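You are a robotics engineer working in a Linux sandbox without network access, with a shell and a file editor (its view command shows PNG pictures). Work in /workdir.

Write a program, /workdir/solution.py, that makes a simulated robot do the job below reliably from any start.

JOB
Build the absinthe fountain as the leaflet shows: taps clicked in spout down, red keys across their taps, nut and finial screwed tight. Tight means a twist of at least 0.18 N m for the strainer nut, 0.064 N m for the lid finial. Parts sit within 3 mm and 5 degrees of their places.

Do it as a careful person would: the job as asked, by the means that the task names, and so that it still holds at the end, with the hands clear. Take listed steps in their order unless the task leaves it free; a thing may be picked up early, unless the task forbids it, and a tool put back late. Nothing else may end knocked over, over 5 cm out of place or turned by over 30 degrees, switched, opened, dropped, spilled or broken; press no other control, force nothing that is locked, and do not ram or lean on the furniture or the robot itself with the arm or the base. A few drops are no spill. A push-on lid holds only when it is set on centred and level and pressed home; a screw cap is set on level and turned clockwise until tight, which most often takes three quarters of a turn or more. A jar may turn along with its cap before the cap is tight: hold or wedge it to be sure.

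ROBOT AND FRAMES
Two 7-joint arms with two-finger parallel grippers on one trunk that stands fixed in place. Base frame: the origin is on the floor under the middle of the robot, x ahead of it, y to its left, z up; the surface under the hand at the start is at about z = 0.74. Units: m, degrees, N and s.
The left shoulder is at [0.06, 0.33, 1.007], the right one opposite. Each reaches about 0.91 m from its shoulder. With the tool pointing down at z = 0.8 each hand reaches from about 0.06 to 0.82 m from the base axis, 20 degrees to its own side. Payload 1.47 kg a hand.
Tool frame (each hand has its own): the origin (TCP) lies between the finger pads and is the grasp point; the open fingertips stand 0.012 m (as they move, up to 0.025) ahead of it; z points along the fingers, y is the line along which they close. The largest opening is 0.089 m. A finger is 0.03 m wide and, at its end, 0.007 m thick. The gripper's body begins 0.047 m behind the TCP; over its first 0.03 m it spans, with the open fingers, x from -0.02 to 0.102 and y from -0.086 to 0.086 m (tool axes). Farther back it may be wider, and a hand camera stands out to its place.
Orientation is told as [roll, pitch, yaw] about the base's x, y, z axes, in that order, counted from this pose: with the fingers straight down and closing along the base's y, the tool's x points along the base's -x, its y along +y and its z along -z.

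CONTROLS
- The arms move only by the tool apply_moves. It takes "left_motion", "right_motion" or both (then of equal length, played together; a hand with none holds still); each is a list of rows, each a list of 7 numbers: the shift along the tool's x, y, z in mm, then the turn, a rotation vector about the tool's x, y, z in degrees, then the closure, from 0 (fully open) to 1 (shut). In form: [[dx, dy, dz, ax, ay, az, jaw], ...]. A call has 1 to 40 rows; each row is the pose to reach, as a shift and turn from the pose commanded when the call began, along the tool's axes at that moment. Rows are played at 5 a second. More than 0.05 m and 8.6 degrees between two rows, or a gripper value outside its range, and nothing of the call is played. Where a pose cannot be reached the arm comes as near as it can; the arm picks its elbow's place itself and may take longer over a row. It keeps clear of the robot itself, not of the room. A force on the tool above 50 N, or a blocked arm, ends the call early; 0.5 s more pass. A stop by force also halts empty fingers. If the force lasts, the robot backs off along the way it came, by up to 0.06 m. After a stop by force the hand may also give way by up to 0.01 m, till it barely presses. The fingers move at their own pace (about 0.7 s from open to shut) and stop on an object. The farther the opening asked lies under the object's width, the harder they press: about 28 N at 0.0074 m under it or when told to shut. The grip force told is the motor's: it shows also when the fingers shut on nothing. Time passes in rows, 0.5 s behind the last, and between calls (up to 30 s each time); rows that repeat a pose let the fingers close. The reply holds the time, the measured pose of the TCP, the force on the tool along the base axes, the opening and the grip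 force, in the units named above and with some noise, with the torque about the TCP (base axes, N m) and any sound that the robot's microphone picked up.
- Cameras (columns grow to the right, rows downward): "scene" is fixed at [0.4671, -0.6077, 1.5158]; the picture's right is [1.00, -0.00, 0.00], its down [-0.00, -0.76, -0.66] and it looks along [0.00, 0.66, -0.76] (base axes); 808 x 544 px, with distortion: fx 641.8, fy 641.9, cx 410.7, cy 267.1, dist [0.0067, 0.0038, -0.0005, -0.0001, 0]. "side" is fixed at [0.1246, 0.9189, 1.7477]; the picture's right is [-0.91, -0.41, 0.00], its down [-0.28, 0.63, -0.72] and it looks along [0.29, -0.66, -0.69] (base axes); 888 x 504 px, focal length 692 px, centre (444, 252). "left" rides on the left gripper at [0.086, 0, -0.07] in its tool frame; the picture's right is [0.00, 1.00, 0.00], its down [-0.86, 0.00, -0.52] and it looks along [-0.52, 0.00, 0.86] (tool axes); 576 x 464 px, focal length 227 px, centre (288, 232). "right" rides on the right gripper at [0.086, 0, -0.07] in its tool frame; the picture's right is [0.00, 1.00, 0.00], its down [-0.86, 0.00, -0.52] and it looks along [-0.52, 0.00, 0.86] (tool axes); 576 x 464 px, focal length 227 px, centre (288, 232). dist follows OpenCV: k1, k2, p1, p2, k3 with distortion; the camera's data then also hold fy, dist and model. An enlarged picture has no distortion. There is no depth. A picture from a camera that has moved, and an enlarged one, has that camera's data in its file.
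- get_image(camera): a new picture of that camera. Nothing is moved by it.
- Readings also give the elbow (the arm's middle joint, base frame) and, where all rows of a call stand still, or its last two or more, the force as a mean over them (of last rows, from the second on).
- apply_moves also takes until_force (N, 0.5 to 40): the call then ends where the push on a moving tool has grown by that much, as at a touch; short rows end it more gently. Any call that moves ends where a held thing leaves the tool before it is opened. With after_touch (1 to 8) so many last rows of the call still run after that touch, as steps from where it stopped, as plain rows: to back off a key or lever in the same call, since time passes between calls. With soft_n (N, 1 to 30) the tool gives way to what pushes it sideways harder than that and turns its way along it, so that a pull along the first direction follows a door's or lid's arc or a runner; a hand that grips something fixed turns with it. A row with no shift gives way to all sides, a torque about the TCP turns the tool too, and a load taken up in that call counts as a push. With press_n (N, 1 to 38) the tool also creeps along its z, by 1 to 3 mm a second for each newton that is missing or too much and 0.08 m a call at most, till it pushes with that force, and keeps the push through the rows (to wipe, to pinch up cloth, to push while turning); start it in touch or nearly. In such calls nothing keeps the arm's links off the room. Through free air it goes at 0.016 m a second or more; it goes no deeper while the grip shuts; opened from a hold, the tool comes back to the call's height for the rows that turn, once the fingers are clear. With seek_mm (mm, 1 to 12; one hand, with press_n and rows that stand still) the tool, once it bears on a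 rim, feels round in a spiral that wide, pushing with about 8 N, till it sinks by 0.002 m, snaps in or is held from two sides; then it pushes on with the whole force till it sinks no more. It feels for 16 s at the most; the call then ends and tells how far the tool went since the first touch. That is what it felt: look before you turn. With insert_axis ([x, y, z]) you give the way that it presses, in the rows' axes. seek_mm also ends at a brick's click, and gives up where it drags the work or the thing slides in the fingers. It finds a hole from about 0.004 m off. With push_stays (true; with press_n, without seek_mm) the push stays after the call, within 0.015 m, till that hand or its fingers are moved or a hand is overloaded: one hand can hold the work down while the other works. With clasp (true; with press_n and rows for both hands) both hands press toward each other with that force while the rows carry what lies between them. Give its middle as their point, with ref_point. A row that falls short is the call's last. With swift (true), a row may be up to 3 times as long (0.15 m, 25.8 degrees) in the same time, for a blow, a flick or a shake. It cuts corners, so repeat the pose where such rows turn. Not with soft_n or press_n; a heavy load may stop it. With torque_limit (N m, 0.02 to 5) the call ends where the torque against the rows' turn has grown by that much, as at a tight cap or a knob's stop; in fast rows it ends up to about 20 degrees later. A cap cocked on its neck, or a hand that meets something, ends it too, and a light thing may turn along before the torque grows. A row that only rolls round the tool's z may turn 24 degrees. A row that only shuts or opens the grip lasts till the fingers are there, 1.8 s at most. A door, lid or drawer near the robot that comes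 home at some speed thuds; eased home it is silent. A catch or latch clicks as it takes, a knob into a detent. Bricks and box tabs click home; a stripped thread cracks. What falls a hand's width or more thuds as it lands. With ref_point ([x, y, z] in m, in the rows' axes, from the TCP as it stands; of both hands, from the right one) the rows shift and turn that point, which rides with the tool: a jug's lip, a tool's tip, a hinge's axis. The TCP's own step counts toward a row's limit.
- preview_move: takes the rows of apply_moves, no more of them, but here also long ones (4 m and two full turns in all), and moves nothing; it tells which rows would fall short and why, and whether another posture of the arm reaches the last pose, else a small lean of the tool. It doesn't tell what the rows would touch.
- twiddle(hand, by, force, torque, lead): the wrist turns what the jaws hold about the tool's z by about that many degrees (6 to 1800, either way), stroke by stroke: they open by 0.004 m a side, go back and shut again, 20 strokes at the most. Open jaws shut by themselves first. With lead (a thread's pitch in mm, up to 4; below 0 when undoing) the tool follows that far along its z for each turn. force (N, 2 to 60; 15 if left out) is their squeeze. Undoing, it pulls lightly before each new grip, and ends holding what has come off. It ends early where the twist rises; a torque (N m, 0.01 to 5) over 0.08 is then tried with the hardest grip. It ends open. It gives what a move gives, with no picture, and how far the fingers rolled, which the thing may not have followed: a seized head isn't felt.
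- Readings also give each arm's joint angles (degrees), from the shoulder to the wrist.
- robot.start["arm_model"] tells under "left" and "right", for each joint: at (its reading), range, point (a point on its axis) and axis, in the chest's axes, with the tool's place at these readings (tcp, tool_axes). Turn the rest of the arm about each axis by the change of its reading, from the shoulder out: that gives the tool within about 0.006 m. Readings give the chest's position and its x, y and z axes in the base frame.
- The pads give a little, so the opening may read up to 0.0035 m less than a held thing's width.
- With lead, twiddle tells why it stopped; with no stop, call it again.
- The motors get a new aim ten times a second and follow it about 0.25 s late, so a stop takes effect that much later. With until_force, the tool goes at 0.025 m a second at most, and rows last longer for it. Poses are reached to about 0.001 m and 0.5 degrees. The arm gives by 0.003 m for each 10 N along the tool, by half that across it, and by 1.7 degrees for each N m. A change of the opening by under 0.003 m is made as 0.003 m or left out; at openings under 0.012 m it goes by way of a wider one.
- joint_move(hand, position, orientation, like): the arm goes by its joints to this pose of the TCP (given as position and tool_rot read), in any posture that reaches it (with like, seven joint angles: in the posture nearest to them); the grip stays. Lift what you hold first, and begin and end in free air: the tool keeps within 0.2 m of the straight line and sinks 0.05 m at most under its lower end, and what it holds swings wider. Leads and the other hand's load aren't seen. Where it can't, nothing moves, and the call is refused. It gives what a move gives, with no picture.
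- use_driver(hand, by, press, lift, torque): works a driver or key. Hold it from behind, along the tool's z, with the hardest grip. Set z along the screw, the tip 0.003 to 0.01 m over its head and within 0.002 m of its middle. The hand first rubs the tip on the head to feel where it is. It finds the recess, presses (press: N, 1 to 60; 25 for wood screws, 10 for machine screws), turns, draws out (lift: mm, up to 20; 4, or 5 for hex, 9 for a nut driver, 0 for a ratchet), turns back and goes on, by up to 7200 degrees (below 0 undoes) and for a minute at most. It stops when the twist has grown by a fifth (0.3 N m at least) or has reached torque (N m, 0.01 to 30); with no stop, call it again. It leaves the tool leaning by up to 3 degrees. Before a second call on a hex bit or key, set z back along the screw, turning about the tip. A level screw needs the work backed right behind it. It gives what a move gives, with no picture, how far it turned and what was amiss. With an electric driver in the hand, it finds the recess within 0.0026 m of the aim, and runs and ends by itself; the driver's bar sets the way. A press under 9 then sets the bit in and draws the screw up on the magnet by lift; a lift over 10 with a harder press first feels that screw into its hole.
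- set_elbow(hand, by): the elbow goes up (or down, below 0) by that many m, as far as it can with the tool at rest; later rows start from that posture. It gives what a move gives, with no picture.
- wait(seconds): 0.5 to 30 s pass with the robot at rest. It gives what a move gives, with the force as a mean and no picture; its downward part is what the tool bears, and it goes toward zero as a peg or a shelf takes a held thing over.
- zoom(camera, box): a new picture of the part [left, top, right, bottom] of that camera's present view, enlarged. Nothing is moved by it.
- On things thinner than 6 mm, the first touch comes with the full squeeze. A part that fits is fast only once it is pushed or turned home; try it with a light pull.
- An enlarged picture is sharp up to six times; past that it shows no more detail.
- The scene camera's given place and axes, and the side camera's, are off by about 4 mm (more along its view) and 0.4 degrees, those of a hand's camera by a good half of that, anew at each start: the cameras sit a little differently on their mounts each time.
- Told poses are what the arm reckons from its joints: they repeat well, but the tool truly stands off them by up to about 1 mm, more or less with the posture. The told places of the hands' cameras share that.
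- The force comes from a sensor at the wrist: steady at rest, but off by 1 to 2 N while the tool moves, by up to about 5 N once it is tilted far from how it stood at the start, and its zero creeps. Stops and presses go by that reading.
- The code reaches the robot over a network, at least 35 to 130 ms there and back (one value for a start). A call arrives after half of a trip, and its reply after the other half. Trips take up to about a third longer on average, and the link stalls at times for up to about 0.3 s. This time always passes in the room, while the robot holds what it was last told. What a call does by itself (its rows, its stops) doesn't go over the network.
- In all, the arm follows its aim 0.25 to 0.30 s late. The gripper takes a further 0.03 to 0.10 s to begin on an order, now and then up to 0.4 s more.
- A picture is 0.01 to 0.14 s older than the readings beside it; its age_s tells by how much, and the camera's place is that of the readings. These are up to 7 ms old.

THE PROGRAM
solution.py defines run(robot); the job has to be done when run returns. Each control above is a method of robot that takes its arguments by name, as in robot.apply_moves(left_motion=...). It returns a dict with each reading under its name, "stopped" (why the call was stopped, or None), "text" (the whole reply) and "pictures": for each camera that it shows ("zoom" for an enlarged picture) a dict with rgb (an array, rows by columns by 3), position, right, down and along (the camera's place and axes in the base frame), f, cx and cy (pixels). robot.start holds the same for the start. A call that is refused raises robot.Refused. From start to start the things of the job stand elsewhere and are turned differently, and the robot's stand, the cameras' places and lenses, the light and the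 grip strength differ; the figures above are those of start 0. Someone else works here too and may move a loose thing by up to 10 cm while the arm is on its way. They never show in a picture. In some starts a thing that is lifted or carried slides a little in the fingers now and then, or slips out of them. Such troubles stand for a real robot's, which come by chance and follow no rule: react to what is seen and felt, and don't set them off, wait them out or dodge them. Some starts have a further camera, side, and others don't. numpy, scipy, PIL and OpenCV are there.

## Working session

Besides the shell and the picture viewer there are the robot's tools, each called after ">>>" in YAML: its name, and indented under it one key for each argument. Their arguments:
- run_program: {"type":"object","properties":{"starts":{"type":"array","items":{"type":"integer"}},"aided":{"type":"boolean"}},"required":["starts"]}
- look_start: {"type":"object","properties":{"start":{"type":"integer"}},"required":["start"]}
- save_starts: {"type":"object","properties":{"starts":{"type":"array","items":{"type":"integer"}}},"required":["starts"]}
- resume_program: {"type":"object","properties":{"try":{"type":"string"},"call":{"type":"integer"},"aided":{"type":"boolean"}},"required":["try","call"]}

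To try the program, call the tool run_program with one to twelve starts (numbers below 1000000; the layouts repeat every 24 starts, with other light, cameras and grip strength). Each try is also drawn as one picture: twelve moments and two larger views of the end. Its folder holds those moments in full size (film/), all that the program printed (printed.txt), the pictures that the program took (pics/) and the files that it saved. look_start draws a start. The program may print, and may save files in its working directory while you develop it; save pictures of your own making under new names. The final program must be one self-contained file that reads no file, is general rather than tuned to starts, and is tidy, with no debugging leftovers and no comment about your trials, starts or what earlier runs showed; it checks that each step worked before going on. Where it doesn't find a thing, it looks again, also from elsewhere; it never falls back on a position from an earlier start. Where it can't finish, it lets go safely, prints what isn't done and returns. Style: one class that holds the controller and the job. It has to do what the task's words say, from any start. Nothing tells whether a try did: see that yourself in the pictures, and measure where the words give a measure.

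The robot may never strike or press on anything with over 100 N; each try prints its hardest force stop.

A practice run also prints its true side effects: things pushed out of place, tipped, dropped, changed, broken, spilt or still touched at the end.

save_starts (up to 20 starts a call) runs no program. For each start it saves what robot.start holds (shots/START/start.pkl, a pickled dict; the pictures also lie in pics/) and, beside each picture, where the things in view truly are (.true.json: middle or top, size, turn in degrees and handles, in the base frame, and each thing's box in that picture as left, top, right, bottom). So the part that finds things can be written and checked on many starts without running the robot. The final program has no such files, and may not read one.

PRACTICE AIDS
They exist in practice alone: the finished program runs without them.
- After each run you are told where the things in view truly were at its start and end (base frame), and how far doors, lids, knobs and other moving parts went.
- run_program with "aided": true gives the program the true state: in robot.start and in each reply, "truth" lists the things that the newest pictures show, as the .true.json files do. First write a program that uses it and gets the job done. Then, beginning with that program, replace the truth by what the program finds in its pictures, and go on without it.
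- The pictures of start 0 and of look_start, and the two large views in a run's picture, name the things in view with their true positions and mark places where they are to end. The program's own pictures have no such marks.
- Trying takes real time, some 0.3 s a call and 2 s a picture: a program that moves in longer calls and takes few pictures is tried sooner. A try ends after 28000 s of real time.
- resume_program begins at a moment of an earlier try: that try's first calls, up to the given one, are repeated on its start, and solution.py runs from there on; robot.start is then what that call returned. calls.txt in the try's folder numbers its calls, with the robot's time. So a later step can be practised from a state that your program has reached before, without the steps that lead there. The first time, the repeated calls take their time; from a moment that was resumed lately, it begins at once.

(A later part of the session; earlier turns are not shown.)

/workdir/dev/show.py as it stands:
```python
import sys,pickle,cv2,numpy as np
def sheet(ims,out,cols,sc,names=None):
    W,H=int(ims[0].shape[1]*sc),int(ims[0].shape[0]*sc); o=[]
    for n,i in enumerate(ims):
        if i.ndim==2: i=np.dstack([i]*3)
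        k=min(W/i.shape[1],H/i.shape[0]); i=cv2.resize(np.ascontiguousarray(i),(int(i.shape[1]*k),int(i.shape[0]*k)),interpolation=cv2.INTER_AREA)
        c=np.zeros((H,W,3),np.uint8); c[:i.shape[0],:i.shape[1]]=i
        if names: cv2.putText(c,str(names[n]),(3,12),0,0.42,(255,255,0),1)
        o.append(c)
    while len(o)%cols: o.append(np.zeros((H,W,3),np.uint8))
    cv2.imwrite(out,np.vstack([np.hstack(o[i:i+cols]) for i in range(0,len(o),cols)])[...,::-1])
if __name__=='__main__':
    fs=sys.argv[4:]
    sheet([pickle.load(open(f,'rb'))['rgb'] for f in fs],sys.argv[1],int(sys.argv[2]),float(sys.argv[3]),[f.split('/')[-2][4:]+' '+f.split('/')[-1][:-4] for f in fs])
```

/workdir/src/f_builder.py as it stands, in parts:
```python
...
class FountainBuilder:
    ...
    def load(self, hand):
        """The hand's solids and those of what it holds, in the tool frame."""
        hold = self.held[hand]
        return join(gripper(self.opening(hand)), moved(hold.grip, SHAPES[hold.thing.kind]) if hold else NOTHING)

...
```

```bash
cd /workdir; cat dev/lib.py dev/t2.py dev/lg.py dev/sh.py; ls dev tmp runs shots | head -150
```

```text
import glob,pickle,json,sys
sys.path.insert(0,'/workdir/dev')
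from show import sheet
for f in sorted(glob.glob('/workdir/src/[a-f]_*.py')): exec(compile(open(f).read(),f,'exec'))
def loadp(f): return pickle.load(open(f,'rb'))
def toolof(P,h):
    L=P['read']; return pose(L[h+'_position'],Rotation.from_euler('xyz',L[h+'_tool_rot'],degrees=True).as_matrix()@DOWN)
def camof(P): return pose(P['position'],np.stack([P['right'],P['down'],P['along']],1))
def proj(P,pts,C=None):
    C=camof(P) if C is None else C
    p=(pts-C[:3,3])@C[:3,:3]; return p[...,:2]/p[...,2:]*P['f']+[P['cx'],P['cy']]
def draw(P,solids,C=None,sc=1,gain=1,col=(0,255,0),im=None,sp=1*MM):
    C=camof(P) if C is None else C
    if im is None: im=cv2.resize((255*(P['rgb']/255.)**(1/gain)).astype(np.uint8),None,fx=sc,fy=sc,interpolation=cv2.INTER_CUBIC)
    p,t=edges(solids,C[:3,3],sp); p=p[(p-C[:3,3])@C[:3,2]>0.01]
    for u,v in proj(P,p,C)*sc:
        if 0<=u<im.shape[1] and 0<=v<im.shape[0]: im[int(v),int(u)]=col
    return im
NONE=np.zeros(0,SOLID)
def drawv(v,P,solids,sc=1,gain=1.3,col=(0,255,0),im=None,sp=1*MM,block=None):
    if im is None: im=cv2.resize((255*(P['rgb']/255.)**(1/gain)).astype(np.uint8),None,fx=sc,fy=sc,interpolation=cv2.INTER_CUBIC)
    p,t=edges(solids,v.eye,sp); p=p[(p-v.eye)@v.camera[:3,2]>0.01]
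    p=p[~hidden(v.blockers if block is None else block,v.eye,p,0.3*MM)]
    for u,w in (project(v,p)+0.5)*sc:
        if 0<=u<im.shape[1] and 0<=w<im.shape[0]: im[int(w),int(u)]=col
    return im
CAL0={'left':np.array([-0.61,-1.97,-2.69]),'right':np.array([3.69,-0.21,-4.07])}
def oldview(P,h,w=None,cal=CAL0):
    C=camof(P); T=C@np.linalg.inv(CAMERA); C=T@shift(*-cal[h])@CAMERA
    return make_view(P,C,NONE if w is None else moved(T,gripper(w)[:12]))
def rect(v,P,T,u,w,ppm,grid=5,gain=1.5,solids=None):
    """picture resampled on the plane x-z of frame T; u,w limits in mm"""
    U,W=np.meshgrid(np.arange(u[0],u[1],1/ppm),np.arange(w[1],w[0],-1/ppm))
    px=project(v,apply(T,np.stack([U,0*U,W],-1)*MM))
    src=(255*(P['rgb']/255.)**(1/gain)).astype(np.uint8)
    im=cv2.remap(src,px[...,0],px[...,1],cv2.INTER_CUBIC)
    if solids is not None:
        p,t=edges(solids,v.eye,0.4*MM); p=p[~hidden(v.blockers,v.eye,p,0.3*MM)]; Ti=np.linalg.inv(T); e=apply(Ti,v.eye); q=apply(Ti,p); q=e+(q-e)*(e[1]/(e[1]-q[:,1]))[:,None]
        for a,b in zip((q[:,0]/MM-u[0])*ppm,(w[1]-q[:,2]/MM)*ppm):
            if 0<=a<im.shape[1]-1 and 0<=b<im.shape[0]-1: im[int(b+.5),int(a+.5)]=(0,255,0)
    for a in range(-200,400,grid):
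        for b in range(-200,400,grid):
            x,y=int((a-u[0])*ppm),int((w[1]-b)*ppm)
            if 0<x<im.shape[1]-1 and 0<y<im.shape[0]-1: im[y-1:y+1,x-1:x+1]=(0,255,255) if a%10==0 and b%10==0 else (0,100,255)
        if a%10==0:
            cv2.putText(im,str(a),(int((a-u[0])*ppm)-6,10),0,0.35,(255,255,0),1); cv2.putText(im,str(a),(0,int((w[1]-a)*ppm)+3),0,0.35,(255,255,0),1)
    return im
def facing(v,T): return pose(T[:3,3],rot(2,heading(T[:3,3]-v.eye)-90))
NAMES={'stem sleeve':'sleeve','tap hub':'hub','tap key':'key','bowl seal':'seal','fountain bowl':'bowl','fountain lid':'lid','drip tap':'tap','strainer nut':'nut','lid finial':'finial','tap holder':'tap holder','key holder':'key holder'}
def truth(s): return [t for t in json.load(open(f'/workdir/shots/{s}/pics/000_scene.true.json'))['things'] if t['name'] in NAMES]
def survey(s,run=37):
    out=[]
    for h in HANDS:
        Ps=[loadp(f'/workdir/runs/{run:03d}_start{s}/x_f{h[0]}{i}.pkl') for i in (0,1)]
        b=make_body(pads(88.7),np.eye(4),2.5,0); fit([make_view(P,CAMERA,NONE) for P in Ps],[b],0)
        for i in range(3):
            P=loadp(f'/workdir/runs/{run:03d}_start{s}/x_s{h[0]}{i}.pkl'); T=toolof(P,h)
            out.append((make_view(P,T@np.linalg.inv(b.pose)@CAMERA,moved(T,gripper(88.7)[:12])),P))
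    return out
def meas(pat,refit=True,solids=None):
    """a saved measurement: views, bodies, pictures"""
    import copy
    V,B=loadp(sorted(glob.glob('/workdir/runs/'+pat+'*.pkl'))[0]); views=[]; Ps=[]
    for v in V:
        P=dict(v['lens'],rgb=cv2.imdecode(v['rgb'],1)); w=make_view(P,v['camera'],v['blockers']); w.hands=v['hands']; views.append(w); Ps.append(P)
    for i,sl in (solids or {}).items(): B[i].solids=sl
    if refit:
        dr=fit(views,B,1.5*MM)
        for w,d in zip(views,dr):
            w.camera=pose(-d)@w.camera; w.eye=w.camera[:3,3]
    return views,B,Ps
from lib import *
import time
class Fake: pass
def builder(s):
    r=Fake(); r.start={}; b=FountainBuilder(r)
    for h in HANDS:
        T=pose((0.36, 0.48 * SIDE[h], 1.12), rot(2, 180 + 20 * SIDE[h]) @ rot(1, 10) @ DOWN); q=follow(h,T[None,None])[1][0,0]
        r.start.update({h+'_joint angles':q,h+'_grip_width':0.0887})
    b.things,b.area,b.clutter=pickle.load(open(f'/workdir/tmp/world{s}.pkl','rb'))
    h=b.all('hub')[0]
    if h.pose[2,2]<0: h.pose=h.rivals[0]
    return b
def lean(T): return round(angle(T[:3,2],-Z))
if __name__=='__main__':
  for s in map(int,sys.argv[1:]):
    b=builder(s); foot=b.all('foot')[0]; foot.pose=pose(foot.pose[:3,3]); out=[]; t0=time.time()
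    d=lambda p:f"{p.pick.hand[0]}{p.pick.grip.width:.0f}/{lean(p.pick.tool)}/{lean(p.put.tool)}={p.cost:.1f}"
    def do(k,seats):
        out.append(k+':')
        while seats:
            T=[t for t in b.all(k) if not t.built]
            if not T: break
            p=b.choose(T,seats)
            if not p:
                t1=time.time()
                rests = sorted((rest for rest in RESTS[k] if not rest[1]), key=lambda rest: rest[0] is not UPRIGHT)
                q=next(filter(None, (b.stopover(t, seats, rest) for t in T for rest in rests)), None) if k!='tap' else None
                if q: out.append(f'[{d(q)} {q.place[2,2]:.0f} {time.time()-t1:.0f}s]'); q.thing.pose=q.place; p=b.choose(T,seats)
            out.append(d(p)+(f'(b{lean(p.backing.tool)} {heading(p.seat.outward):.0f})' if k=='tap' else '') if p else 'NONE')
            t,seat=(p.thing,p.seat) if p else (T[0],seats[0])
            t.pose=seat.parent.pose@seat.mate; t.built=True; seats=[x for x in seats if x is not seat]
    g=lambda k:b.all(k)[0]
    do('sleeve',[make_seat(foot,shift(z=40),159)]); do('hub',[make_seat(foot,shift(z=140),59)])
    do('tap',[make_seat(g('hub'),turn(2,a)@shift(70.5,0,13)@turn(2,180),18,35,rot(2,a)@X) for a in (0,90,180,270)])
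    do('key',[make_seat(t,shift(z=-4)@turn(2,90),19) for t in b.all('tap')])
    do('seal',[make_seat(foot,shift(z=170),29)]); do('bowl',[make_seat(foot,shift(z=178),21)]); do('nut',[make_seat(foot,shift(z=183),16,75)])
    do('lid',[make_seat(foot,shift(z=257),11)]); do('finial',[make_seat(g('lid'),shift(z=39),16)])
    print(s,np.round(foot.pose[:2,3],2),' '.join(out),f'{time.time()-t0:.0f}s',flush=True)
import sys,re,glob
# lg.py run_start from to : compact log
f=glob.glob(f'/workdir/runs/{sys.argv[1]}/log.txt')[0]; a,b=int(sys.argv[2]),int(sys.argv[3]); n=0; opt=sys.argv[4] if len(sys.argv)>4 else ''
for l in open(f):
    m=re.match(r'#(\d+)',l)
    if m: n=int(m.group(1))
    if a<=n<=b and ('j' in opt or ' joint ' not in l or 'stop' in l or 'REF' in l) and not ('s' in opt and m and 'heard' not in l and 'REF' not in l):
        l=re.sub(r"stopped in row (\d+) \((\w)\w+ hand\): ",r"STOP\1 ",l); l=l.replace("the force on the tool changed by as mu","force").replace("apply ","").replace("-0.0,","0,").replace("0.0,","0,") if 0 else l.replace("the force on the tool changed by as mu","force").replace("apply ","")
        l=re.sub(r"(?<![\d.])-?0\.0(?=[,\]])","0",l); l=re.sub(r",'insert_axis': \[.*?\]","",l)
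        if 'r' not in opt: l=re.sub(r"\[\(\d+,\[.*\]\)\] ","",l)
        print(l.rstrip().replace("'","").replace("until_force","uf")[:260])
import sys,glob,cv2,numpy as np
# sh.py width cols files...
W=int(sys.argv[1]); cols=int(sys.argv[2]); fs=[f for a in sys.argv[3:] for f in sorted(glob.glob(a))]
o=[]
for f in fs:
    i=cv2.imread(f); i=cv2.resize(i,(W,int(i.shape[0]*W/i.shape[1])),interpolation=cv2.INTER_AREA)
    cv2.putText(i,f.split('/')[-2][:3]+'/'+f.split('/')[-2][9:]+' '+f.split('/')[-1][:-4],(3,14),0,0.5,(0,255,255),1); o.append(i)
H=max(i.shape[0] for i in o); o=[np.pad(i,((0,H-i.shape[0]),(0,0),(0,0))) for i in o]
while len(o)%cols: o.append(np.zeros_like(o[0]))
cv2.imwrite('/workdir/tmp/s.png',np.vstack([np.hstack(o[i:i+cols]) for i in range(0,len(o),cols)]))
dev:
build.py
e1.py
e10.py
e11.py
e12.py
e13.py
e14.py
e15.py
e16.py
e17.py
e18.py
e19.py
e2.py
e20.py
e21.py
e22.py
e23.py
e24.py
e25.py
e26.py
e27.py
e28.py
e29.py
e3.py
e30.py
e4.py
e5.py
e6.py
e7.py
e8.py
e9.py
geo.py
kin.py
lg.py
lib.py
m1.py
mk.sh
prof.py
sh.py
shapefit.py
sheet.py
show.py
t.py
t2.py
t3.py
wrap.py
xlib.py
y.py

runs:
002_start0
004_start0
005_start0
006_start0
007_start0
008_start0
009_start0
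010_start0
011_start0
012_start0
013_start0
014_start0
015_start0
016_start0
017_start0
018_start0
019_start0
020_start0
021_start0
022_start0
023_start0
024_start0
025_start0
026_start0
027_start0
028_start0
029_start0
030_start0
031_start0
032_start0
033_start0
034_start0
035_start0
036_start0
037_start0
037_start1
037_start2
037_start3
037_start4
037_start5
037_start6
037_start7
038_start1
038_start4
039_start1
040_start1
040_start4
041_start1
041_start4

shots:
0
1
10
11
12
13
2
3
4
5
6
7
8
9

tmp:
a.png
b.png
c.png
c0.png
c1.png
c2.png
c3.png
c4.png
c5.png
c6.png
c7.png
m.py
m.txt
o1
o2
s.png
s1.png
s2.png
sc0.png
sc1.png
sc2.png
world0.pkl
world1.pkl
world2.pkl
world3.pkl
world4.pkl
world5.pkl
world6.pkl
world7.pkl
```

View /workdir/start0/pics/000_scene.png

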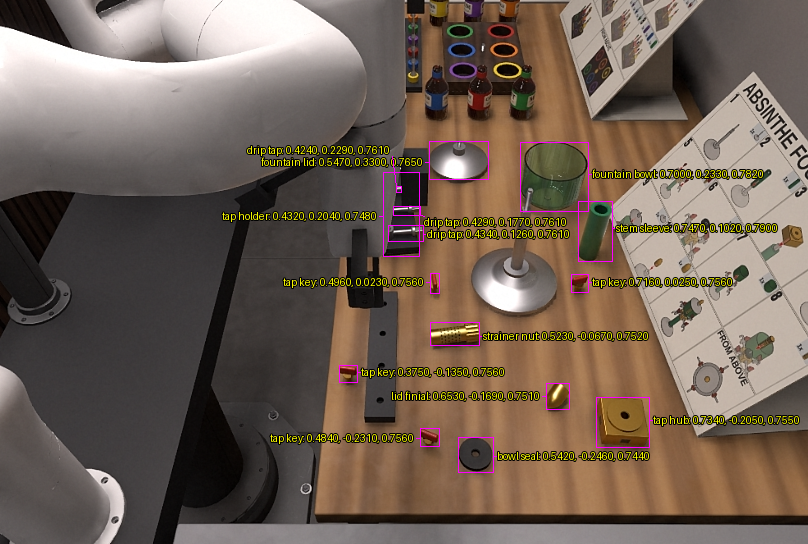

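```bash
cd /workdir; ls runs/041_start1 | head -100; python3 dev/lg.py 041_start1 0 2000 s | head -80; python3 -c "
import json;print(json.dumps(json.load(open('shots/1/pics/000_scene.true.json')))[:3500])"
```

```text
calls.txt
film
film.png
log.txt
m0043_01_foot.jpg
m0043_01_foot.pkl
m0043_02_foot.jpg
m0043_02_foot.pkl
m0043_03_foot.jpg
m0043_03_foot.pkl
m0043_04_foot.jpg
m0043_04_foot.pkl
m0043_05_foot.jpg
m0043_05_foot.pkl
m0043_06_foot.jpg
m0043_06_foot.pkl
m0053_07_sleeve.jpg
m0053_07_sleeve.pkl
m0072_08_sleeve.jpg
m0072_08_sleeve.pkl
m0082_09_sleeve.jpg
m0082_09_sleeve.pkl
m0091_10_hub.jpg
m0091_10_hub.pkl
m0091_11_hub.jpg
m0091_11_hub.pkl
m0111_12_hub.jpg
m0111_12_hub.pkl
m0119_13_hub.jpg
m0119_13_hub.pkl
m0129_14_tap.jpg
m0129_14_tap.pkl
m0129_15_tap.jpg
m0129_15_tap.pkl
m0149_16_tap.jpg
m0149_16_tap.pkl
m0155_17_foot.jpg
m0155_17_foot.pkl
m0188_18_tap.jpg
m0188_18_tap.pkl
m0199_19_tap.jpg
m0199_19_tap.pkl
m0199_20_tap.jpg
m0199_20_tap.pkl
m0221_21_tap.jpg
m0221_21_tap.pkl
pics
printed.txt
s0000_foot.pkl
s0035_foot.pkl
s0043_sleeve.pkl
s0082_hub.pkl
s0119_tap.pkl
s0188_tap.pkl
solution.py
== step foot at call 0 clock 0.0 real 0 cpu 1
== step foot at call 35 clock 59.5 real 59 cpu 24
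   m0043_01_foot q=0.68/623 d=[-0.1,-0.3,-0.3] r=[0,0,0.1]
   m0043_02_foot q=0.69/641 d=[-0.1,-0.3,-0.3] r=[0,0,-13.4]
   m0043_03_foot q=0.59/636 d=[-0.5,-0.3,0.1] r=[0,0,-3.7]
   m0043_04_foot q=0.58/636 d=[-0.6,-0.3,-0.1] r=[0,0,-1.5]
   m0043_05_foot q=0.60/635 d=[-0.5,-0.3,-0.2] r=[0,0,2.9]
   m0043_06_foot q=0.68/624 d=[-0.1,-0.4,-0.3] r=[0,0,13.8]
== step sleeve at call 43 clock 69.2 real 69 cpu 28
== take sleeve at [ 0.758 -0.152  0.74 ] w=31.6 right lean 50 cost 1.5 -> right lean 50 cost 1.2
   m0053_07_sleeve q=0.70/260 d=[0.2,-0.4,0.1] r=[0,0,0]
   m0072_08_sleeve q=0.59/452 d=[-0.9,0.8,0.7] r=[0,0,-1.9] q=0.80/340 d=[0.3,0.6,0] r=[-0.5,0.2,-0.1]
   m0082_09_sleeve q=0.74/359 d=[0.1,0.2,0.4] r=[0,0,0]
== sleeve seated, off by [-0.2 -0.1  0.4] mm [ 0. -0. -0.] deg, quality 0.74
== step hub at call 82 clock 144.9 real 140 cpu 35
== take hub at [ 0.516 -0.19   0.74 ] w=54 right lean 0 cost 1.2 -> right lean 0 cost 0.9
   m0091_10_hub q=0.68/463 d=[-1.7,0.6,-2.8] r=[0,0,0.2]
   m0091_11_hub q=0.50/278 d=[0.1,1.0,-0.3] r=[0,0,-0.2]
   m0111_12_hub q=0.60/222 d=[0,0.5,-0.7] r=[0,0,0.8] q=0.65/812 d=[0,0.7,-0.1] r=[0.5,0.2,0.3]
   m0119_13_hub q=0.72/810 d=[-0.1,-0.1,-2.4] r=[-0.2,0.1,-0.4]
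== hub seated, off by [-0.2  0.1 -2.4] mm [ 0.1  0.2 -0.4] deg, quality 0.72
== step tap at call 119 clock 205.3 real 209 cpu 39
== take tap at [ 0.409 -0.006  0.764] w=6 right lean 15 cost 1.8 -> right lean 15 cost 1.1
   m0129_14_tap q=0.65/237 d=[-2.7,-0.2,0.2] r=[0,0,0.2]
   m0129_15_tap q=0.27/205 d=[1.4,-0.9,0] r=[0,0,0.1]
   m0149_16_tap q=0.69/584 d=[-0.3,-2.3,0] r=[0,0,-0.4] q=0.57/402 d=[-0.7,0.1,-0.8] r=[0.1,0.1,0.5]
   m0155_17_foot q=0.54/46 d=[0.3,-0.4,0.1] r=[0,0,0]
#176 295.1  l p=[617.6,-51.7,931.3] r=[0.8,79.7,105.3] F=[-21.0,8.0,7.3] M=[0.27,0.11,-0.23] w=7.2 | r p=[716.6,-65.1,908.7] r=[-0.1,16.9,179.0] F=[24.4,1.3,-2.3] M=[0.11,-0.48,-0.05] w=6.0  heard: snap
   m0188_18_tap q=0.73/432 d=[1.3,-0.3,0.8] r=[0.4,0.4,-0.7]
== tap seated, off by [-1.3  0.3  0.8] mm [-0.4 -0.4 -0.7] deg, quality 0.73
== step tap at call 188 clock 308.2 real 339 cpu 50
== take tap at [0.407 0.15  0.764] w=6 left lean 0 cost 1.5 -> left lean 0 cost 1.0
   m0199_19_tap q=0.60/198 d=[-0.9,0.2,0.5] r=[0,0,0.5]
   m0199_20_tap q=0.18/207 d=[-0.1,-4.3,0] r=[0,0,-3.1]
   m0221_21_tap q=0.69/495 d=[0.1,0.3,-0.2] r=[0,0,-0.7] q=0.68/539 d=[0.1,0,0] r=[1.2,-0.1,0]
Traceback (most recent call last):
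  File "solution.py", line 1642, in run
    try: main(b)
         ~~~~^^^
  File "solution.py", line 1636, in main
    def main(b): b.build()
                 ~~~~~~~^^
  File "solution.py", line 1569, in build
    self.step(kind)
    ~~~~~~~~~^^^^^^
  File "solution.py", line 1634, in step
    super().step(kind)
    ~~~~~~~~~~~~^^^^^^
  File "solution.py", line 1562, in step
    self.click_in(self.seats(kind))
    ~~~~~~~~~~~~~^^^^^^^^^^^^^^^^^^
  File "solution.py", line 1513, in click_in
    raise Setback("the tap doesnt enter its socket")
<run_path>.Setback: the tap doesnt enter its socket

{"time_s": 0.0, "things": [{"name": "stem sleeve", "centre": [0.758, -0.152, 0.79], "size": [0.032, 0.032, 0.1], "yaw": -146.0, "tilt": 0, "foot_top_z": [0.74, 0.84], "box": [587, 258, 616, 332]}, {"name": "tap hub", "centre": [0.515, -0.19, 0.755], "size": [0.054, 0.054, 0.03], "yaw": 87.0, "tilt": 0, "foot_top_z": [0.74, 0.77], "box": [451, 351, 513, 398]}, {"name": "tap key", "centre": [0.365, -0.269, 0.756], "size": [0.024, 0.015, 0.032], "yaw": -74.0, "tilt": 0, "foot_top_z": [0.74, 0.772], "box": [403, 424, 423, 457]}, {"name": "tap key", "centre": [0.474, -0.392, 0.756], "size": [0.024, 0.015, 0.032], "yaw": -118.0, "tilt": 0, "foot_top_z": [0.74, 0.772], "box": [572, 447, 589, 484]}, {"name": "tap key", "centre": [0.525, -0.257, 0.756], "size": [0.024, 0.015, 0.032], "yaw": 75.0, "tilt": 0, "foot_top_z": [0.74, 0.772], "box": [519, 376, 532, 406]}, {"name": "tap key", "centre": [0.661, -0.167, 0.756], "size": [0.024, 0.015, 0.032], "yaw": -70.0, "tilt": 0, "foot_top_z": [0.74, 0.772], "box": [548, 324, 566, 348]}, {"name": "bowl seal", "centre": [0.572, -0.321, 0.744], "size": [0.042, 0.042, 0.008], "yaw": 132.0, "tilt": 0, "foot_top_z": [0.74, 0.748], "box": [575, 402, 616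, 429]}, {"name": "fountain bowl", "centre": [0.625, 0.091, 0.782], "size": [0.104, 0.104, 0.085], "yaw": 80.0, "tilt": 0, "foot_top_z": [0.74, 0.825], "box": [394, 234, 460, 301]}, {"name": "fountain lid", "centre": [0.631, 0.269, 0.765], "size": [0.108, 0.108, 0.051], "yaw": 161.0, "tilt": 0, "foot_top_z": [0.74, 0.791], "box": [345, 236, 394, 272]}, {"name": "drip tap", "centre": [0.418, 0.15, 0.761], "size": [0.019, 0.03, 0.09], "yaw": -89.0, "tilt": 90, "foot_top_z": [0.746, 0.776], "box": [266, 285, 321, 313]}, {"name": "drip tap", "centre": [0.419, 0.098, 0.761], "size": [0.019, 0.03, 0.09], "yaw": -89.0, "tilt": 90, "foot_top_z": [0.746, 0.776], "box": [280, 295, 336, 325]}, {"name": "drip tap", "centre": [0.419, 0.046, 0.761], "size": [0.019, 0.03, 0.09], "yaw": -89.0, "tilt": 90, "foot_top_z": [0.746, 0.776], "box": [294, 306, 353, 338]}, {"name": "drip tap", "centre": [0.42, -0.006, 0.761], "size": [0.019, 0.03, 0.09], "yaw": -89.0, "tilt": 90, "foot_top_z": [0.746, 0.776], "box": [311, 319, 371, 351]}, {"name": "strainer nut", "centre": [0.768, -0.081, 0.752], "size": [0.026, 0.026, 0.068], "yaw": 64.0, "tilt": 88, "foot_top_z": [0.738, 0.767], "box": [554, 288, 584, 318]}, {"name": "lid finial", "centre": [0.684, -0.259, 0.751], "size": [0.023, 0.023, 0.033], "yaw": -122.0, "tilt": 100, "foot_top_z": [0.733, 0.768], "box": [607, 350, 635, 372]}, {"name": "tap holder", "centre": [0.425, 0.072, 0.748], "size": [0.21, 0.06, 0.016], "yaw": -89.0, "tilt": 0, "foot_top_z": [0.74, 0.756], "box": [272, 294, 375, 359]}]}
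```

```bash
cd /workdir; python3 dev/lg.py 041_start1 149 226 r | cut -c1-250
```

```text
#150 262.9 [(1,[-1.4,3.2,-1.2,-0.3,0.1,0.9,1.0])]  r p=[734.7,-61.7,905.9] r=[-0.1,15.1,179.6] F=[0.1,-0.5,-0.1] M=[0.07,0,0.02] w=6.0
#151 264.9 [(7,[-12.5,0.1,-3.4,0,0,0,1.0])] {uf: 3} r p=[721.2,-60.9,906.2] r=[-0.1,15.1,179.6] F=[0.1,-0.6,1.0] M=[0.11,0.1,0.03] w=6.0
   m0155_17_foot q=0.54/46 d=[0.3,-0.4,0.1] r=[0,0,0]
#156 272.9 [(1,[0.5,0.7,7.6,0,0,0,0])]  l p=[602.0,1.7,940.2] r=[-0.1,80.0,105.4] F=[0.8,0.3,0.4] M=[-0.01,0.05,-0.13] w=88.8
#157 274.4 [(2,[0,0,0,0,0,0,0.8])]  l p=[602.0,1.7,940.2] r=[-0.2,80.0,105.4] F=[0.4,0.1,0.5] M=[0.02,0.04,-0.07] w=20.7
#158 277.0 [(10,[0,0,47.0,0,0,0,0.8])] {uf: 6} l p=[614.6,-43.2,932.3] r=[-0.1,80.0,105.4] F=[0.7,0.4,0.2] M=[-0.03,0.04,-0.11] w=20.7
#159 278.4 [(4,[0,0,8.0,0,0,0,0.8])] {uf: 6} l p=[617.5,-50.2,931.0] r=[-0.2,80.0,105.3] F=[0.4,-0.2,0.5] M=[0.03,0.05,-0.06] w=20.7
#160 279.7 [(2,[0,0,0,0,0,0,1.0])]  l p=[617.3,-50.3,931.0] r=[-0.2,80.0,105.3] F=[-0.4,0,0.4] M=[-0.03,0.02,-0.08] w=7.2
#161 280.7 [(2,[0,-0.6,0.2,0,0,0,1.0]),(2,[-0.9,0,-0.2,0,0,0,1.0])]  l p=[617.3,-50.3,931.0] r=[-0.2,80.0,105.3] F=[0,-0.2,0.5] M=[0.01,0.08,-0.17] w=7.2 | r p=[720.5,-60.7,905.9] r=[0,15.1,179.6] F=[0.3,-0.8,0.5] M=[0.06,0.07,0.06] w=6.0
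#162 281.6 [(2,[0,-0.6,0.2,0,0,0,1.0]),(2,[-0.9,0,-0.2,0,0,0,1.0])]  l p=[617.3,-50.3,931.0] r=[-0.1,80.0,105.3] F=[-3.0,0.4,1.0] M=[0.04,0.04,-0.06] w=7.2 | r p=[719.1,-60.9,905.9] r=[-0.1,15.1,179.6] F=[0.4,-0.5,0.4] M=[0.09,0.09,0.03] w=6.0
#163 282.6 [(2,[0,-0.6,0.2,0,0,0,1.0]),(2,[-0.9,0,-0.2,0,0,0,1.0])]  l p=[617.3,-50.3,931.0] r=[-0.1,80.0,105.4] F=[-2.6,0.7,0.9] M=[0,0.04,-0.12] w=7.2 | r p=[719.2,-61.0,905.9] r=[-0.1,15.1,179.6] F=[0.5,-0.5,0.4] M=[0.09,0.09,0.03] w=6.0
#164 283.6 [(2,[0,-0.6,0.2,0,0,0,1.0]),(2,[-0.9,0,-0.2,0,0,0,1.0])]  l p=[617.3,-50.3,931.0] r=[0,80.0,105.4] F=[-5.3,2.4,1.5] M=[-0.01,0.03,-0.09] w=7.2 | r p=[718.4,-61.3,906.3] r=[-0.1,15.3,179.5] F=[2.8,-0.2,0.3] M=[0.11,0.03,0] w=6.0
#165 284.5 [(2,[0,-0.6,0.2,0,0,0,1.0]),(2,[-0.9,0,-0.2,0,0,0,1.0])]  l p=[617.3,-50.3,931.0] r=[0,80.0,105.4] F=[-6.2,1.5,1.9] M=[0,0.02,-0.02] w=7.2 | r p=[718.3,-61.4,906.5] r=[-0.1,15.4,179.5] F=[5.0,0.4,-0.2] M=[0.12,-0.01,-0.03] w=6.0
#166 285.5 [(2,[0,-0.6,0.2,0,0,0,1.0]),(2,[-0.9,0,-0.2,0,0,0,1.0])]  l p=[617.4,-50.3,931.0] r=[0.2,80.0,105.5] F=[-8.3,3.7,2.3] M=[0.22,0.07,-0.13] w=7.2 | r p=[718.3,-61.7,906.8] r=[-0.1,15.5,179.4] F=[6.3,0.5,-0.6] M=[0.12,-0.04,-0.02] w=6.0
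#167 286.5 [(2,[0,-0.6,0.2,0,0,0,1.0]),(2,[-0.9,0,-0.2,0,0,0,1.0])]  l p=[617.4,-50.4,931.0] r=[0.3,80.0,105.5] F=[-8.5,3.1,2.8] M=[-0.19,0.11,-0.13] w=7.2 | r p=[718.1,-61.7,906.7] r=[-0.1,15.6,179.4] F=[9.4,0.8,-0.6] M=[0.11,-0.08,-0.04] w=6.0
#168 287.4 [(2,[0,-0.6,0.2,0,0,0,1.0]),(2,[-0.9,0,-0.2,0,0,0,1.0])]  l p=[617.4,-50.3,931.0] r=[0.4,80.0,105.5] F=[-11.5,3.9,3.2] M=[0.12,0.08,-0.1] w=7.2 | r p=[718.1,-61.9,907.0] r=[-0.1,15.7,179.3] F=[10.9,0.8,-0.6] M=[0.09,-0.03,-0.02] w=6.0
#169 288.4 [(2,[0,-0.6,0.2,0,0,0,1.0]),(2,[-0.9,0,-0.2,0,0,0,1.0])]  l p=[617.4,-50.4,931.0] r=[0.4,80.0,105.5] F=[-11.7,4.3,3.3] M=[0.1,0.1,-0.13] w=7.2 | r p=[718.1,-62.8,907.5] r=[-0.1,16.0,179.2] F=[13.9,1.5,-1.7] M=[0.08,-0.19,-0.06] w=6.0
#170 289.4 [(2,[0,-0.6,0.2,0,0,0,1.0]),(2,[-0.9,0,-0.2,0,0,0,1.0])]  l p=[617.6,-50.6,931.0] r=[0.5,79.9,105.5] F=[-13.7,5.8,3.9] M=[0.05,0.09,-0.16] w=7.2 | r p=[718.2,-63.1,907.6] r=[-0.1,16.0,179.2] F=[14.0,1.0,-1.6] M=[0.13,-0.2,-0.04] w=6.0
#171 290.3 [(2,[0,-0.6,0.2,0,0,0,1.0]),(2,[-0.9,0,-0.2,0,0,0,1.0])]  l p=[617.6,-50.5,931.0] r=[0.5,79.9,105.4] F=[-14.5,5.5,3.9] M=[0.04,0.07,-0.2] w=7.2 | r p=[717.8,-63.4,908.3] r=[-0.1,16.3,179.1] F=[17.2,1.4,-1.7] M=[0.1,-0.24,-0.08] w=6.0
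#172 291.3 [(2,[0,-0.6,0.2,0,0,0,1.0]),(2,[-0.9,0,-0.2,0,0,0,1.0])]  l p=[617.7,-51.0,931.0] r=[0.6,79.8,105.4] F=[-16.7,6.9,4.7] M=[0.12,0.07,-0.18] w=7.2 | r p=[717.9,-64.2,908.5] r=[-0.1,16.5,179.1] F=[18.8,1.2,-2.0] M=[0.1,-0.34,-0.08] w=6.0
#173 292.2 [(2,[0,-0.6,0.2,0,0,0,1.0]),(2,[-0.9,0,-0.2,0,0,0,1.0])]  l p=[617.6,-51.0,931.0] r=[0.5,79.8,105.4] F=[-17.1,6.8,4.8] M=[0.13,0.05,-0.16] w=7.2 | r p=[717.7,-64.5,908.7] r=[-0.1,16.6,179.0] F=[20.2,1.3,-1.4] M=[0.09,-0.35,-0.09] w=6.0
#174 293.2 [(2,[0,-0.6,0.2,0,0,0,1.0]),(2,[-0.9,0,-0.2,0,0,0,1.0])]  l p=[617.8,-51.5,931.2] r=[0.9,79.7,105.6] F=[-19.1,7.6,5.8] M=[0.24,0.09,-0.24] w=7.2 | r p=[717.5,-65.1,909.1] r=[-0.1,16.7,179.0] F=[21.6,0.8,-1.6] M=[0.11,-0.44,-0.08] w=6.0
#175 294.1 [(2,[0,-0.6,0.2,0,0,0,1.0]),(2,[-0.9,0,-0.2,0,0,0,1.0])]  l p=[617.8,-51.5,931.2] r=[0.9,79.7,105.6] F=[-19.2,7.7,5.7] M=[0.22,0.09,-0.23] w=7.2 | r p=[717.4,-65.0,909.0] r=[-0.1,16.7,179.0] F=[21.5,0.8,-1.5] M=[0.1,-0.43,-0.07] w=6.0
#176 295.1 [(2,[0,-0.6,0.2,0,0,0,1.0]),(2,[-0.9,0,-0.2,0,0,0,1.0])]  l p=[617.6,-51.7,931.3] r=[0.8,79.7,105.3] F=[-21.0,8.0,7.3] M=[0.27,0.11,-0.23] w=7.2 | r p=[716.6,-65.1,908.7] r=[-0.1,16.9,179.0] F=[24.4,1.3,-2.3] M=[0.11,-0.48,-0.05] w=6.0  he
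#177 296.1 [(2,[-0.2,3.5,-1.0,0,0,0,1.0]),(2,[4.2,0,1.1,0,0,0,1.0])]  l p=[617.5,-51.2,931.1] r=[1.0,79.9,105.8] F=[-16.0,7.3,5.6] M=[0.11,0.11,-0.2] w=7.2 | r p=[716.9,-64.1,907.9] r=[0,16.2,179.3] F=[14.1,0.2,-1.0] M=[0.06,-0.31,0.01] w=6.0
#178 297.0 [(2,[-0.1,2.0,-0.6,0,0,0,1.0]),(2,[2.4,0,0.7,0,0,0,1.0])]  l p=[617.2,-51.0,931.0] r=[0.5,80.0,105.4] F=[-10.5,3.9,4.4] M=[0.09,0.15,-0.18] w=7.2 | r p=[716.7,-62.7,906.8] r=[0,15.8,179.5] F=[8.1,-0.6,-0.4] M=[0.05,-0.12,0.07] w=6.0
#179 298.0 [(2,[-0.1,1.2,-0.3,0,0,0,1.0]),(2,[1.4,0,0.4,0,0,0,1.0])]  l p=[617.1,-51.0,931.0] r=[0.4,80.0,105.4] F=[-5.9,1.9,1.3] M=[-0.07,0.06,-0.23] w=7.2 | r p=[716.7,-62.6,906.5] r=[0,15.6,179.5] F=[6.3,-0.4,-0.3] M=[0.05,-0.1,0.04] w=6.0
#180 299.0 [(2,[0,0.9,-0.2,0,0,0,1.0]),(2,[1.1,0,0.3,0,0,0,1.0])]  l p=[617.1,-51.0,931.0] r=[0.3,80.0,105.3] F=[-5.2,2.9,1.4] M=[-0.05,0.07,-0.28] w=7.2 | r p=[716.8,-61.9,906.1] r=[0,15.3,179.7] F=[3.1,-1.3,0.7] M=[0.04,-0.01,0.09] w=6.0
#181 300.5 [(2,[0,0,0,0,0,0,0.8])]  l p=[617.2,-51.0,931.0] r=[0.3,80.0,105.3] F=[0.4,0.3,0.2] M=[-0.02,0.04,-0.07] w=20.7
#182 302.7 [(8,[0,0,-60.0,0,0,0,0.8])]  l p=[603.3,6.8,940.6] r=[0.4,80.0,106.0] F=[0.6,0,0] M=[-0.05,0.04,-0.08] w=20.7
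#183 303.9 [(2,[0,0,0,0,0,0,0.8])]  r p=[716.4,-61.0,905.4] r=[0,15.3,179.7] F=[0.3,-0.8,0.7] M=[0.12,0.07,0.02] w=20.1
#184 306.0 [(8,[0,0,-60.0,0,0,0,0.8])]  r p=[700.4,-60.9,963.4] r=[0,15.3,179.7] F=[0.3,-0.5,0.7] M=[0.08,0.07,0.01] w=20.1
   m0188_18_tap q=0.73/432 d=[1.3,-0.3,0.8] r=[0.4,0.4,-0.7]
== tap seated, off by [-1.3  0.3  0.8] mm [-0.4 -0.4 -0.7] deg, quality 0.73
== step tap at call 188 clock 308.2 real 339 cpu 50
== take tap at [0.407 0.15  0.764] w=6 left lean 0 cost 1.5 -> left lean 0 cost 1.0
#197 333.2 [(2,[0,0,0,0,0,0,0.4])]  l p=[376.4,149.8,837.1] r=[-0.1,-0.2,-179.9] F=[0.2,0.5,0.3] M=[-0.1,0.03,-0.01] w=50.1
   m0199_19_tap q=0.60/198 d=[-0.9,0.2,0.5] r=[0,0,0.5]
   m0199_20_tap q=0.18/207 d=[-0.1,-4.3,0] r=[0,0,-3.1]
#200 335.4 [(1,[-0.9,0.1,4.5,0,0,-0.5,0.4])]  l p=[375.3,149.4,832.3] r=[-0.1,-0.2,-179.4] F=[0.6,0.5,0.4] M=[-0.1,0.08,0] w=50.1
#201 336.8 [(2,[0,0,0,0,0,0,0.8])]  l p=[375.2,149.3,832.4] r=[-0.1,-0.2,-179.4] F=[0.5,0.8,0.2] M=[-0.14,0.08,0] w=20.1
#202 339.4 [(10,[0,0,47.0,0,0,0,0.8])] {uf: 6} l p=[375.1,149.5,786.1] r=[-0.1,-0.2,-179.4] F=[0.5,0.1,0.2] M=[-0.05,0.07,0] w=20.1
#203 340.8 [(4,[0,0,8.0,0,0,0,0.8])] {uf: 6} l p=[375.3,149.4,777.7] r=[-0.1,-0.2,-179.4] F=[0.1,0,0.1] M=[-0.03,0.02,0] w=20.1
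#204 342.1 [(2,[0,0,0,0,0,0,1.0])]  l p=[375.3,149.5,777.7] r=[-0.1,-0.2,-179.4] F=[0.1,0.6,0.2] M=[-0.09,0.01,0.01] w=6.0
#205 344.3 [(8,[0,0,-45.0,0,0,0,1.0])]  l p=[375.8,149.4,822.8] r=[-0.1,-0.2,-179.4] F=[0.2,0,-0.8] M=[-0.01,0.05,0] w=6.0
#208 350.1 [(8,[-2.0,0,35.0,0,0,0,1.0])] {uf: 4} l p=[619.4,60.5,904.3] r=[0,0,90.0] F=[0.5,0.3,-0.3] M=[-0.04,0.08,0] w=6.0
#214 359.3 [(2,[0,0,0,0,0,0,0])]  r p=[545.3,-79.6,937.3] r=[63.7,14.9,-62.4] F=[1.4,0.4,2.2] M=[-0.19,0.32,0.08] w=88.8
   m0221_21_tap q=0.69/495 d=[0.1,0.3,-0.2] r=[0,0,-0.7] q=0.68/539 d=[0.1,0,0] r=[1.2,-0.1,0]
#222 369.0 [(1,[1.4,-1.4,0.2,-0.1,1.2,0.7,1.0])]  l p=[620.6,58.7,904.6] r=[0.1,1.1,89.5] F=[0.5,0.7,-0.5] M=[-0.1,0.07,0] w=6.0
#223 370.8 [(7,[13.0,0,0.3,0,0,0,1.0])] {uf: 3} l p=[621.1,52.7,903.8] r=[0.1,1.1,89.5] F=[0.1,0.3,-0.2] M=[-0.04,0.03,-0.01] w=6.0 STOP6 forcech
Traceback (most recent call last):
  File "solution.py", line 1642, in run
    try: main(b)
         ~~~~^^^
  File "solution.py", line 1636, in main
    def main(b): b.build()
                 ~~~~~~~^^
  File "solution.py", line 1569, in build
    self.step(kind)
    ~~~~~~~~~^^^^^^
  File "solution.py", line 1634, in step
    super().step(kind)
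    ~~~~~~~~~~~~^^^^^^
  File "solution.py", line 1562, in step
    self.click_in(self.seats(kind))
    ~~~~~~~~~~~~~^^^^^^^^^^^^^^^^^^
  File "solution.py", line 1513, in click_in
    raise Setback("the tap doesnt enter its socket")
<run_path>.Setback: the tap doesnt enter its socket
```

```bash
cd /workdir; python3 dev/lg.py 041_start4 0 2000 s | cut -c1-220 | tail -48; ls runs/041_start4/*.pkl | grep /s0
```

```text
#186 313.0  l p=[712.8,98.8,911.0] r=[0.5,16.7,-177.4] F=[30.3,-0.9,-2.4] M=[-0.04,-0.58,0.01] w=6.0 | r p=[616.9,83.1,931.4] r=[1.8,-79.5,76.0] F=[-30.2,-10.0,8.7] M=[-0.38,0.17,0.29] w=7.2  heard: snap
   m0198_19_tap q=0.74/392 d=[0,0.6,1.2] r=[0.1,0.5,-0.9]
== tap seated, off by [-0.1 -0.7  1.2] mm [-0.1 -0.4 -0.9] deg, quality 0.74
== step tap at call 198 clock 326.6 real 356 cpu 48
== take tap at [0.429 0.252 0.765] w=6 right lean 15 cost 2.0 -> right lean 15 cost 1.0
   m0209_20_tap q=0.67/255 d=[-3.2,-1.6,-0.7] r=[0,0,0.6]
   m0209_21_tap q=0.27/210 d=[-4.4,-2.8,-0.2] r=[0,0,7.2]
   m0229_22_tap q=0.67/499 d=[-1.7,1.1,-0.4] r=[0,0,-0.9] q=0.58/329 d=[0.1,0.9,-0.1] r=[-0.5,-0.4,-0.2]
   m0234_23_foot q=0.63/45 d=[0.1,0.2,0.1] r=[0,0,0]
#263 428.7  l p=[620.4,91.9,935.6] r=[-0.6,-0.3,-177.5] F=[-5.6,19.4,5.9] M=[0.03,0.07,-0.08] w=7.6 | r p=[624.0,-10.7,905.1] r=[0.6,-14.3,90.6] F=[-4.7,-23.2,1.2] M=[-0.43,0.02,0.26] w=6.4  heard: snap
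   m0275_24_tap q=0.77/461 d=[1.3,0,0.7] r=[0.1,0.9,0.4]
== tap seated, off by [-0.  -1.3  0.7] mm [ 0.9 -0.1  0.4] deg, quality 0.77
== step tap at call 275 clock 442.7 real 545 cpu 63
== take tap at [0.429 0.304 0.765] w=6 left lean 0 cost 2.0 -> left lean 0 cost 0.8
   m0283_25_tap q=0.60/207 d=[-0.7,-1.5,0.3] r=[0,0,0.3]
   m0283_26_tap q=0.22/201 d=[-1.9,-3.8,0.1] r=[0,0,6.2]
   m0304_27_tap q=0.72/575 d=[0.9,1.2,0.4] r=[0,0,0.5] q=0.62/583 d=[-0.1,0.5,-1.0] r=[0.2,-0.4,0.2]
   m0310_28_foot q=0.62/69 d=[2.1,-0.2,0.1] r=[0,0,0]
   m0357_29_tap q=0.57/315 d=[1.7,-4.0,-1.5] r=[-0.2,-0.5,1.3]
== tap seated, off by [ 4.   1.6 -1.5] mm [ 0.5 -0.3  1.3] deg, quality 0.57
== step tap at call 357 clock 556.6 real 710 cpu 74
== take tap at [0.429 0.2   0.765] w=6 right lean 30 cost 1.9 -> right lean 30 cost 1.1
   m0371_30_tap q=0.68/255 d=[-3.0,-1.8,-1.1] r=[0,0,-0.2]
   m0371_31_tap q=0.24/230 d=[-2.2,-2.5,-0.2] r=[0,0,3.2]
   m0389_32_tap q=0.29/496 d=[2.1,-0.9,-0.6] r=[0,0,0.8] q=0.68/380 d=[0.6,0.4,0.7] r=[-0.4,0.5,0]
Traceback (most recent call last):
  File "solution.py", line 1642, in run
    try: main(b)
         ~~~~^^^
  File "solution.py", line 1636, in main
    def main(b): b.build()
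                 ~~~~~~~^^
  File "solution.py", line 1569, in build
    self.step(kind)
    ~~~~~~~~~^^^^^^
  File "solution.py", line 1634, in step
    super().step(kind)
    ~~~~~~~~~~~~^^^^^^
  File "solution.py", line 1562, in step
    self.click_in(self.seats(kind))
    ~~~~~~~~~~~~~^^^^^^^^^^^^^^^^^^
  File "solution.py", line 1510, in click_in
    self.line_up(plan)
    ~~~~~~~~~~~~^^^^^^
  File "solution.py", line 1437, in line_up
    raise Setback(f"the {thing.kind} and the {parent.kind} arent seen as they should be")
<run_path>.Setback: the tap and the hub arent seen as they should be

runs/041_start4/s0000_foot.pkl
runs/041_start4/s0034_foot.pkl
runs/041_start4/s0042_sleeve.pkl
runs/041_start4/s0081_hub.pkl
runs/041_start4/s0122_tap.pkl
runs/041_start4/s0198_tap.pkl
runs/041_start4/s0275_tap.pkl
runs/041_start4/s0357_tap.pkl
```

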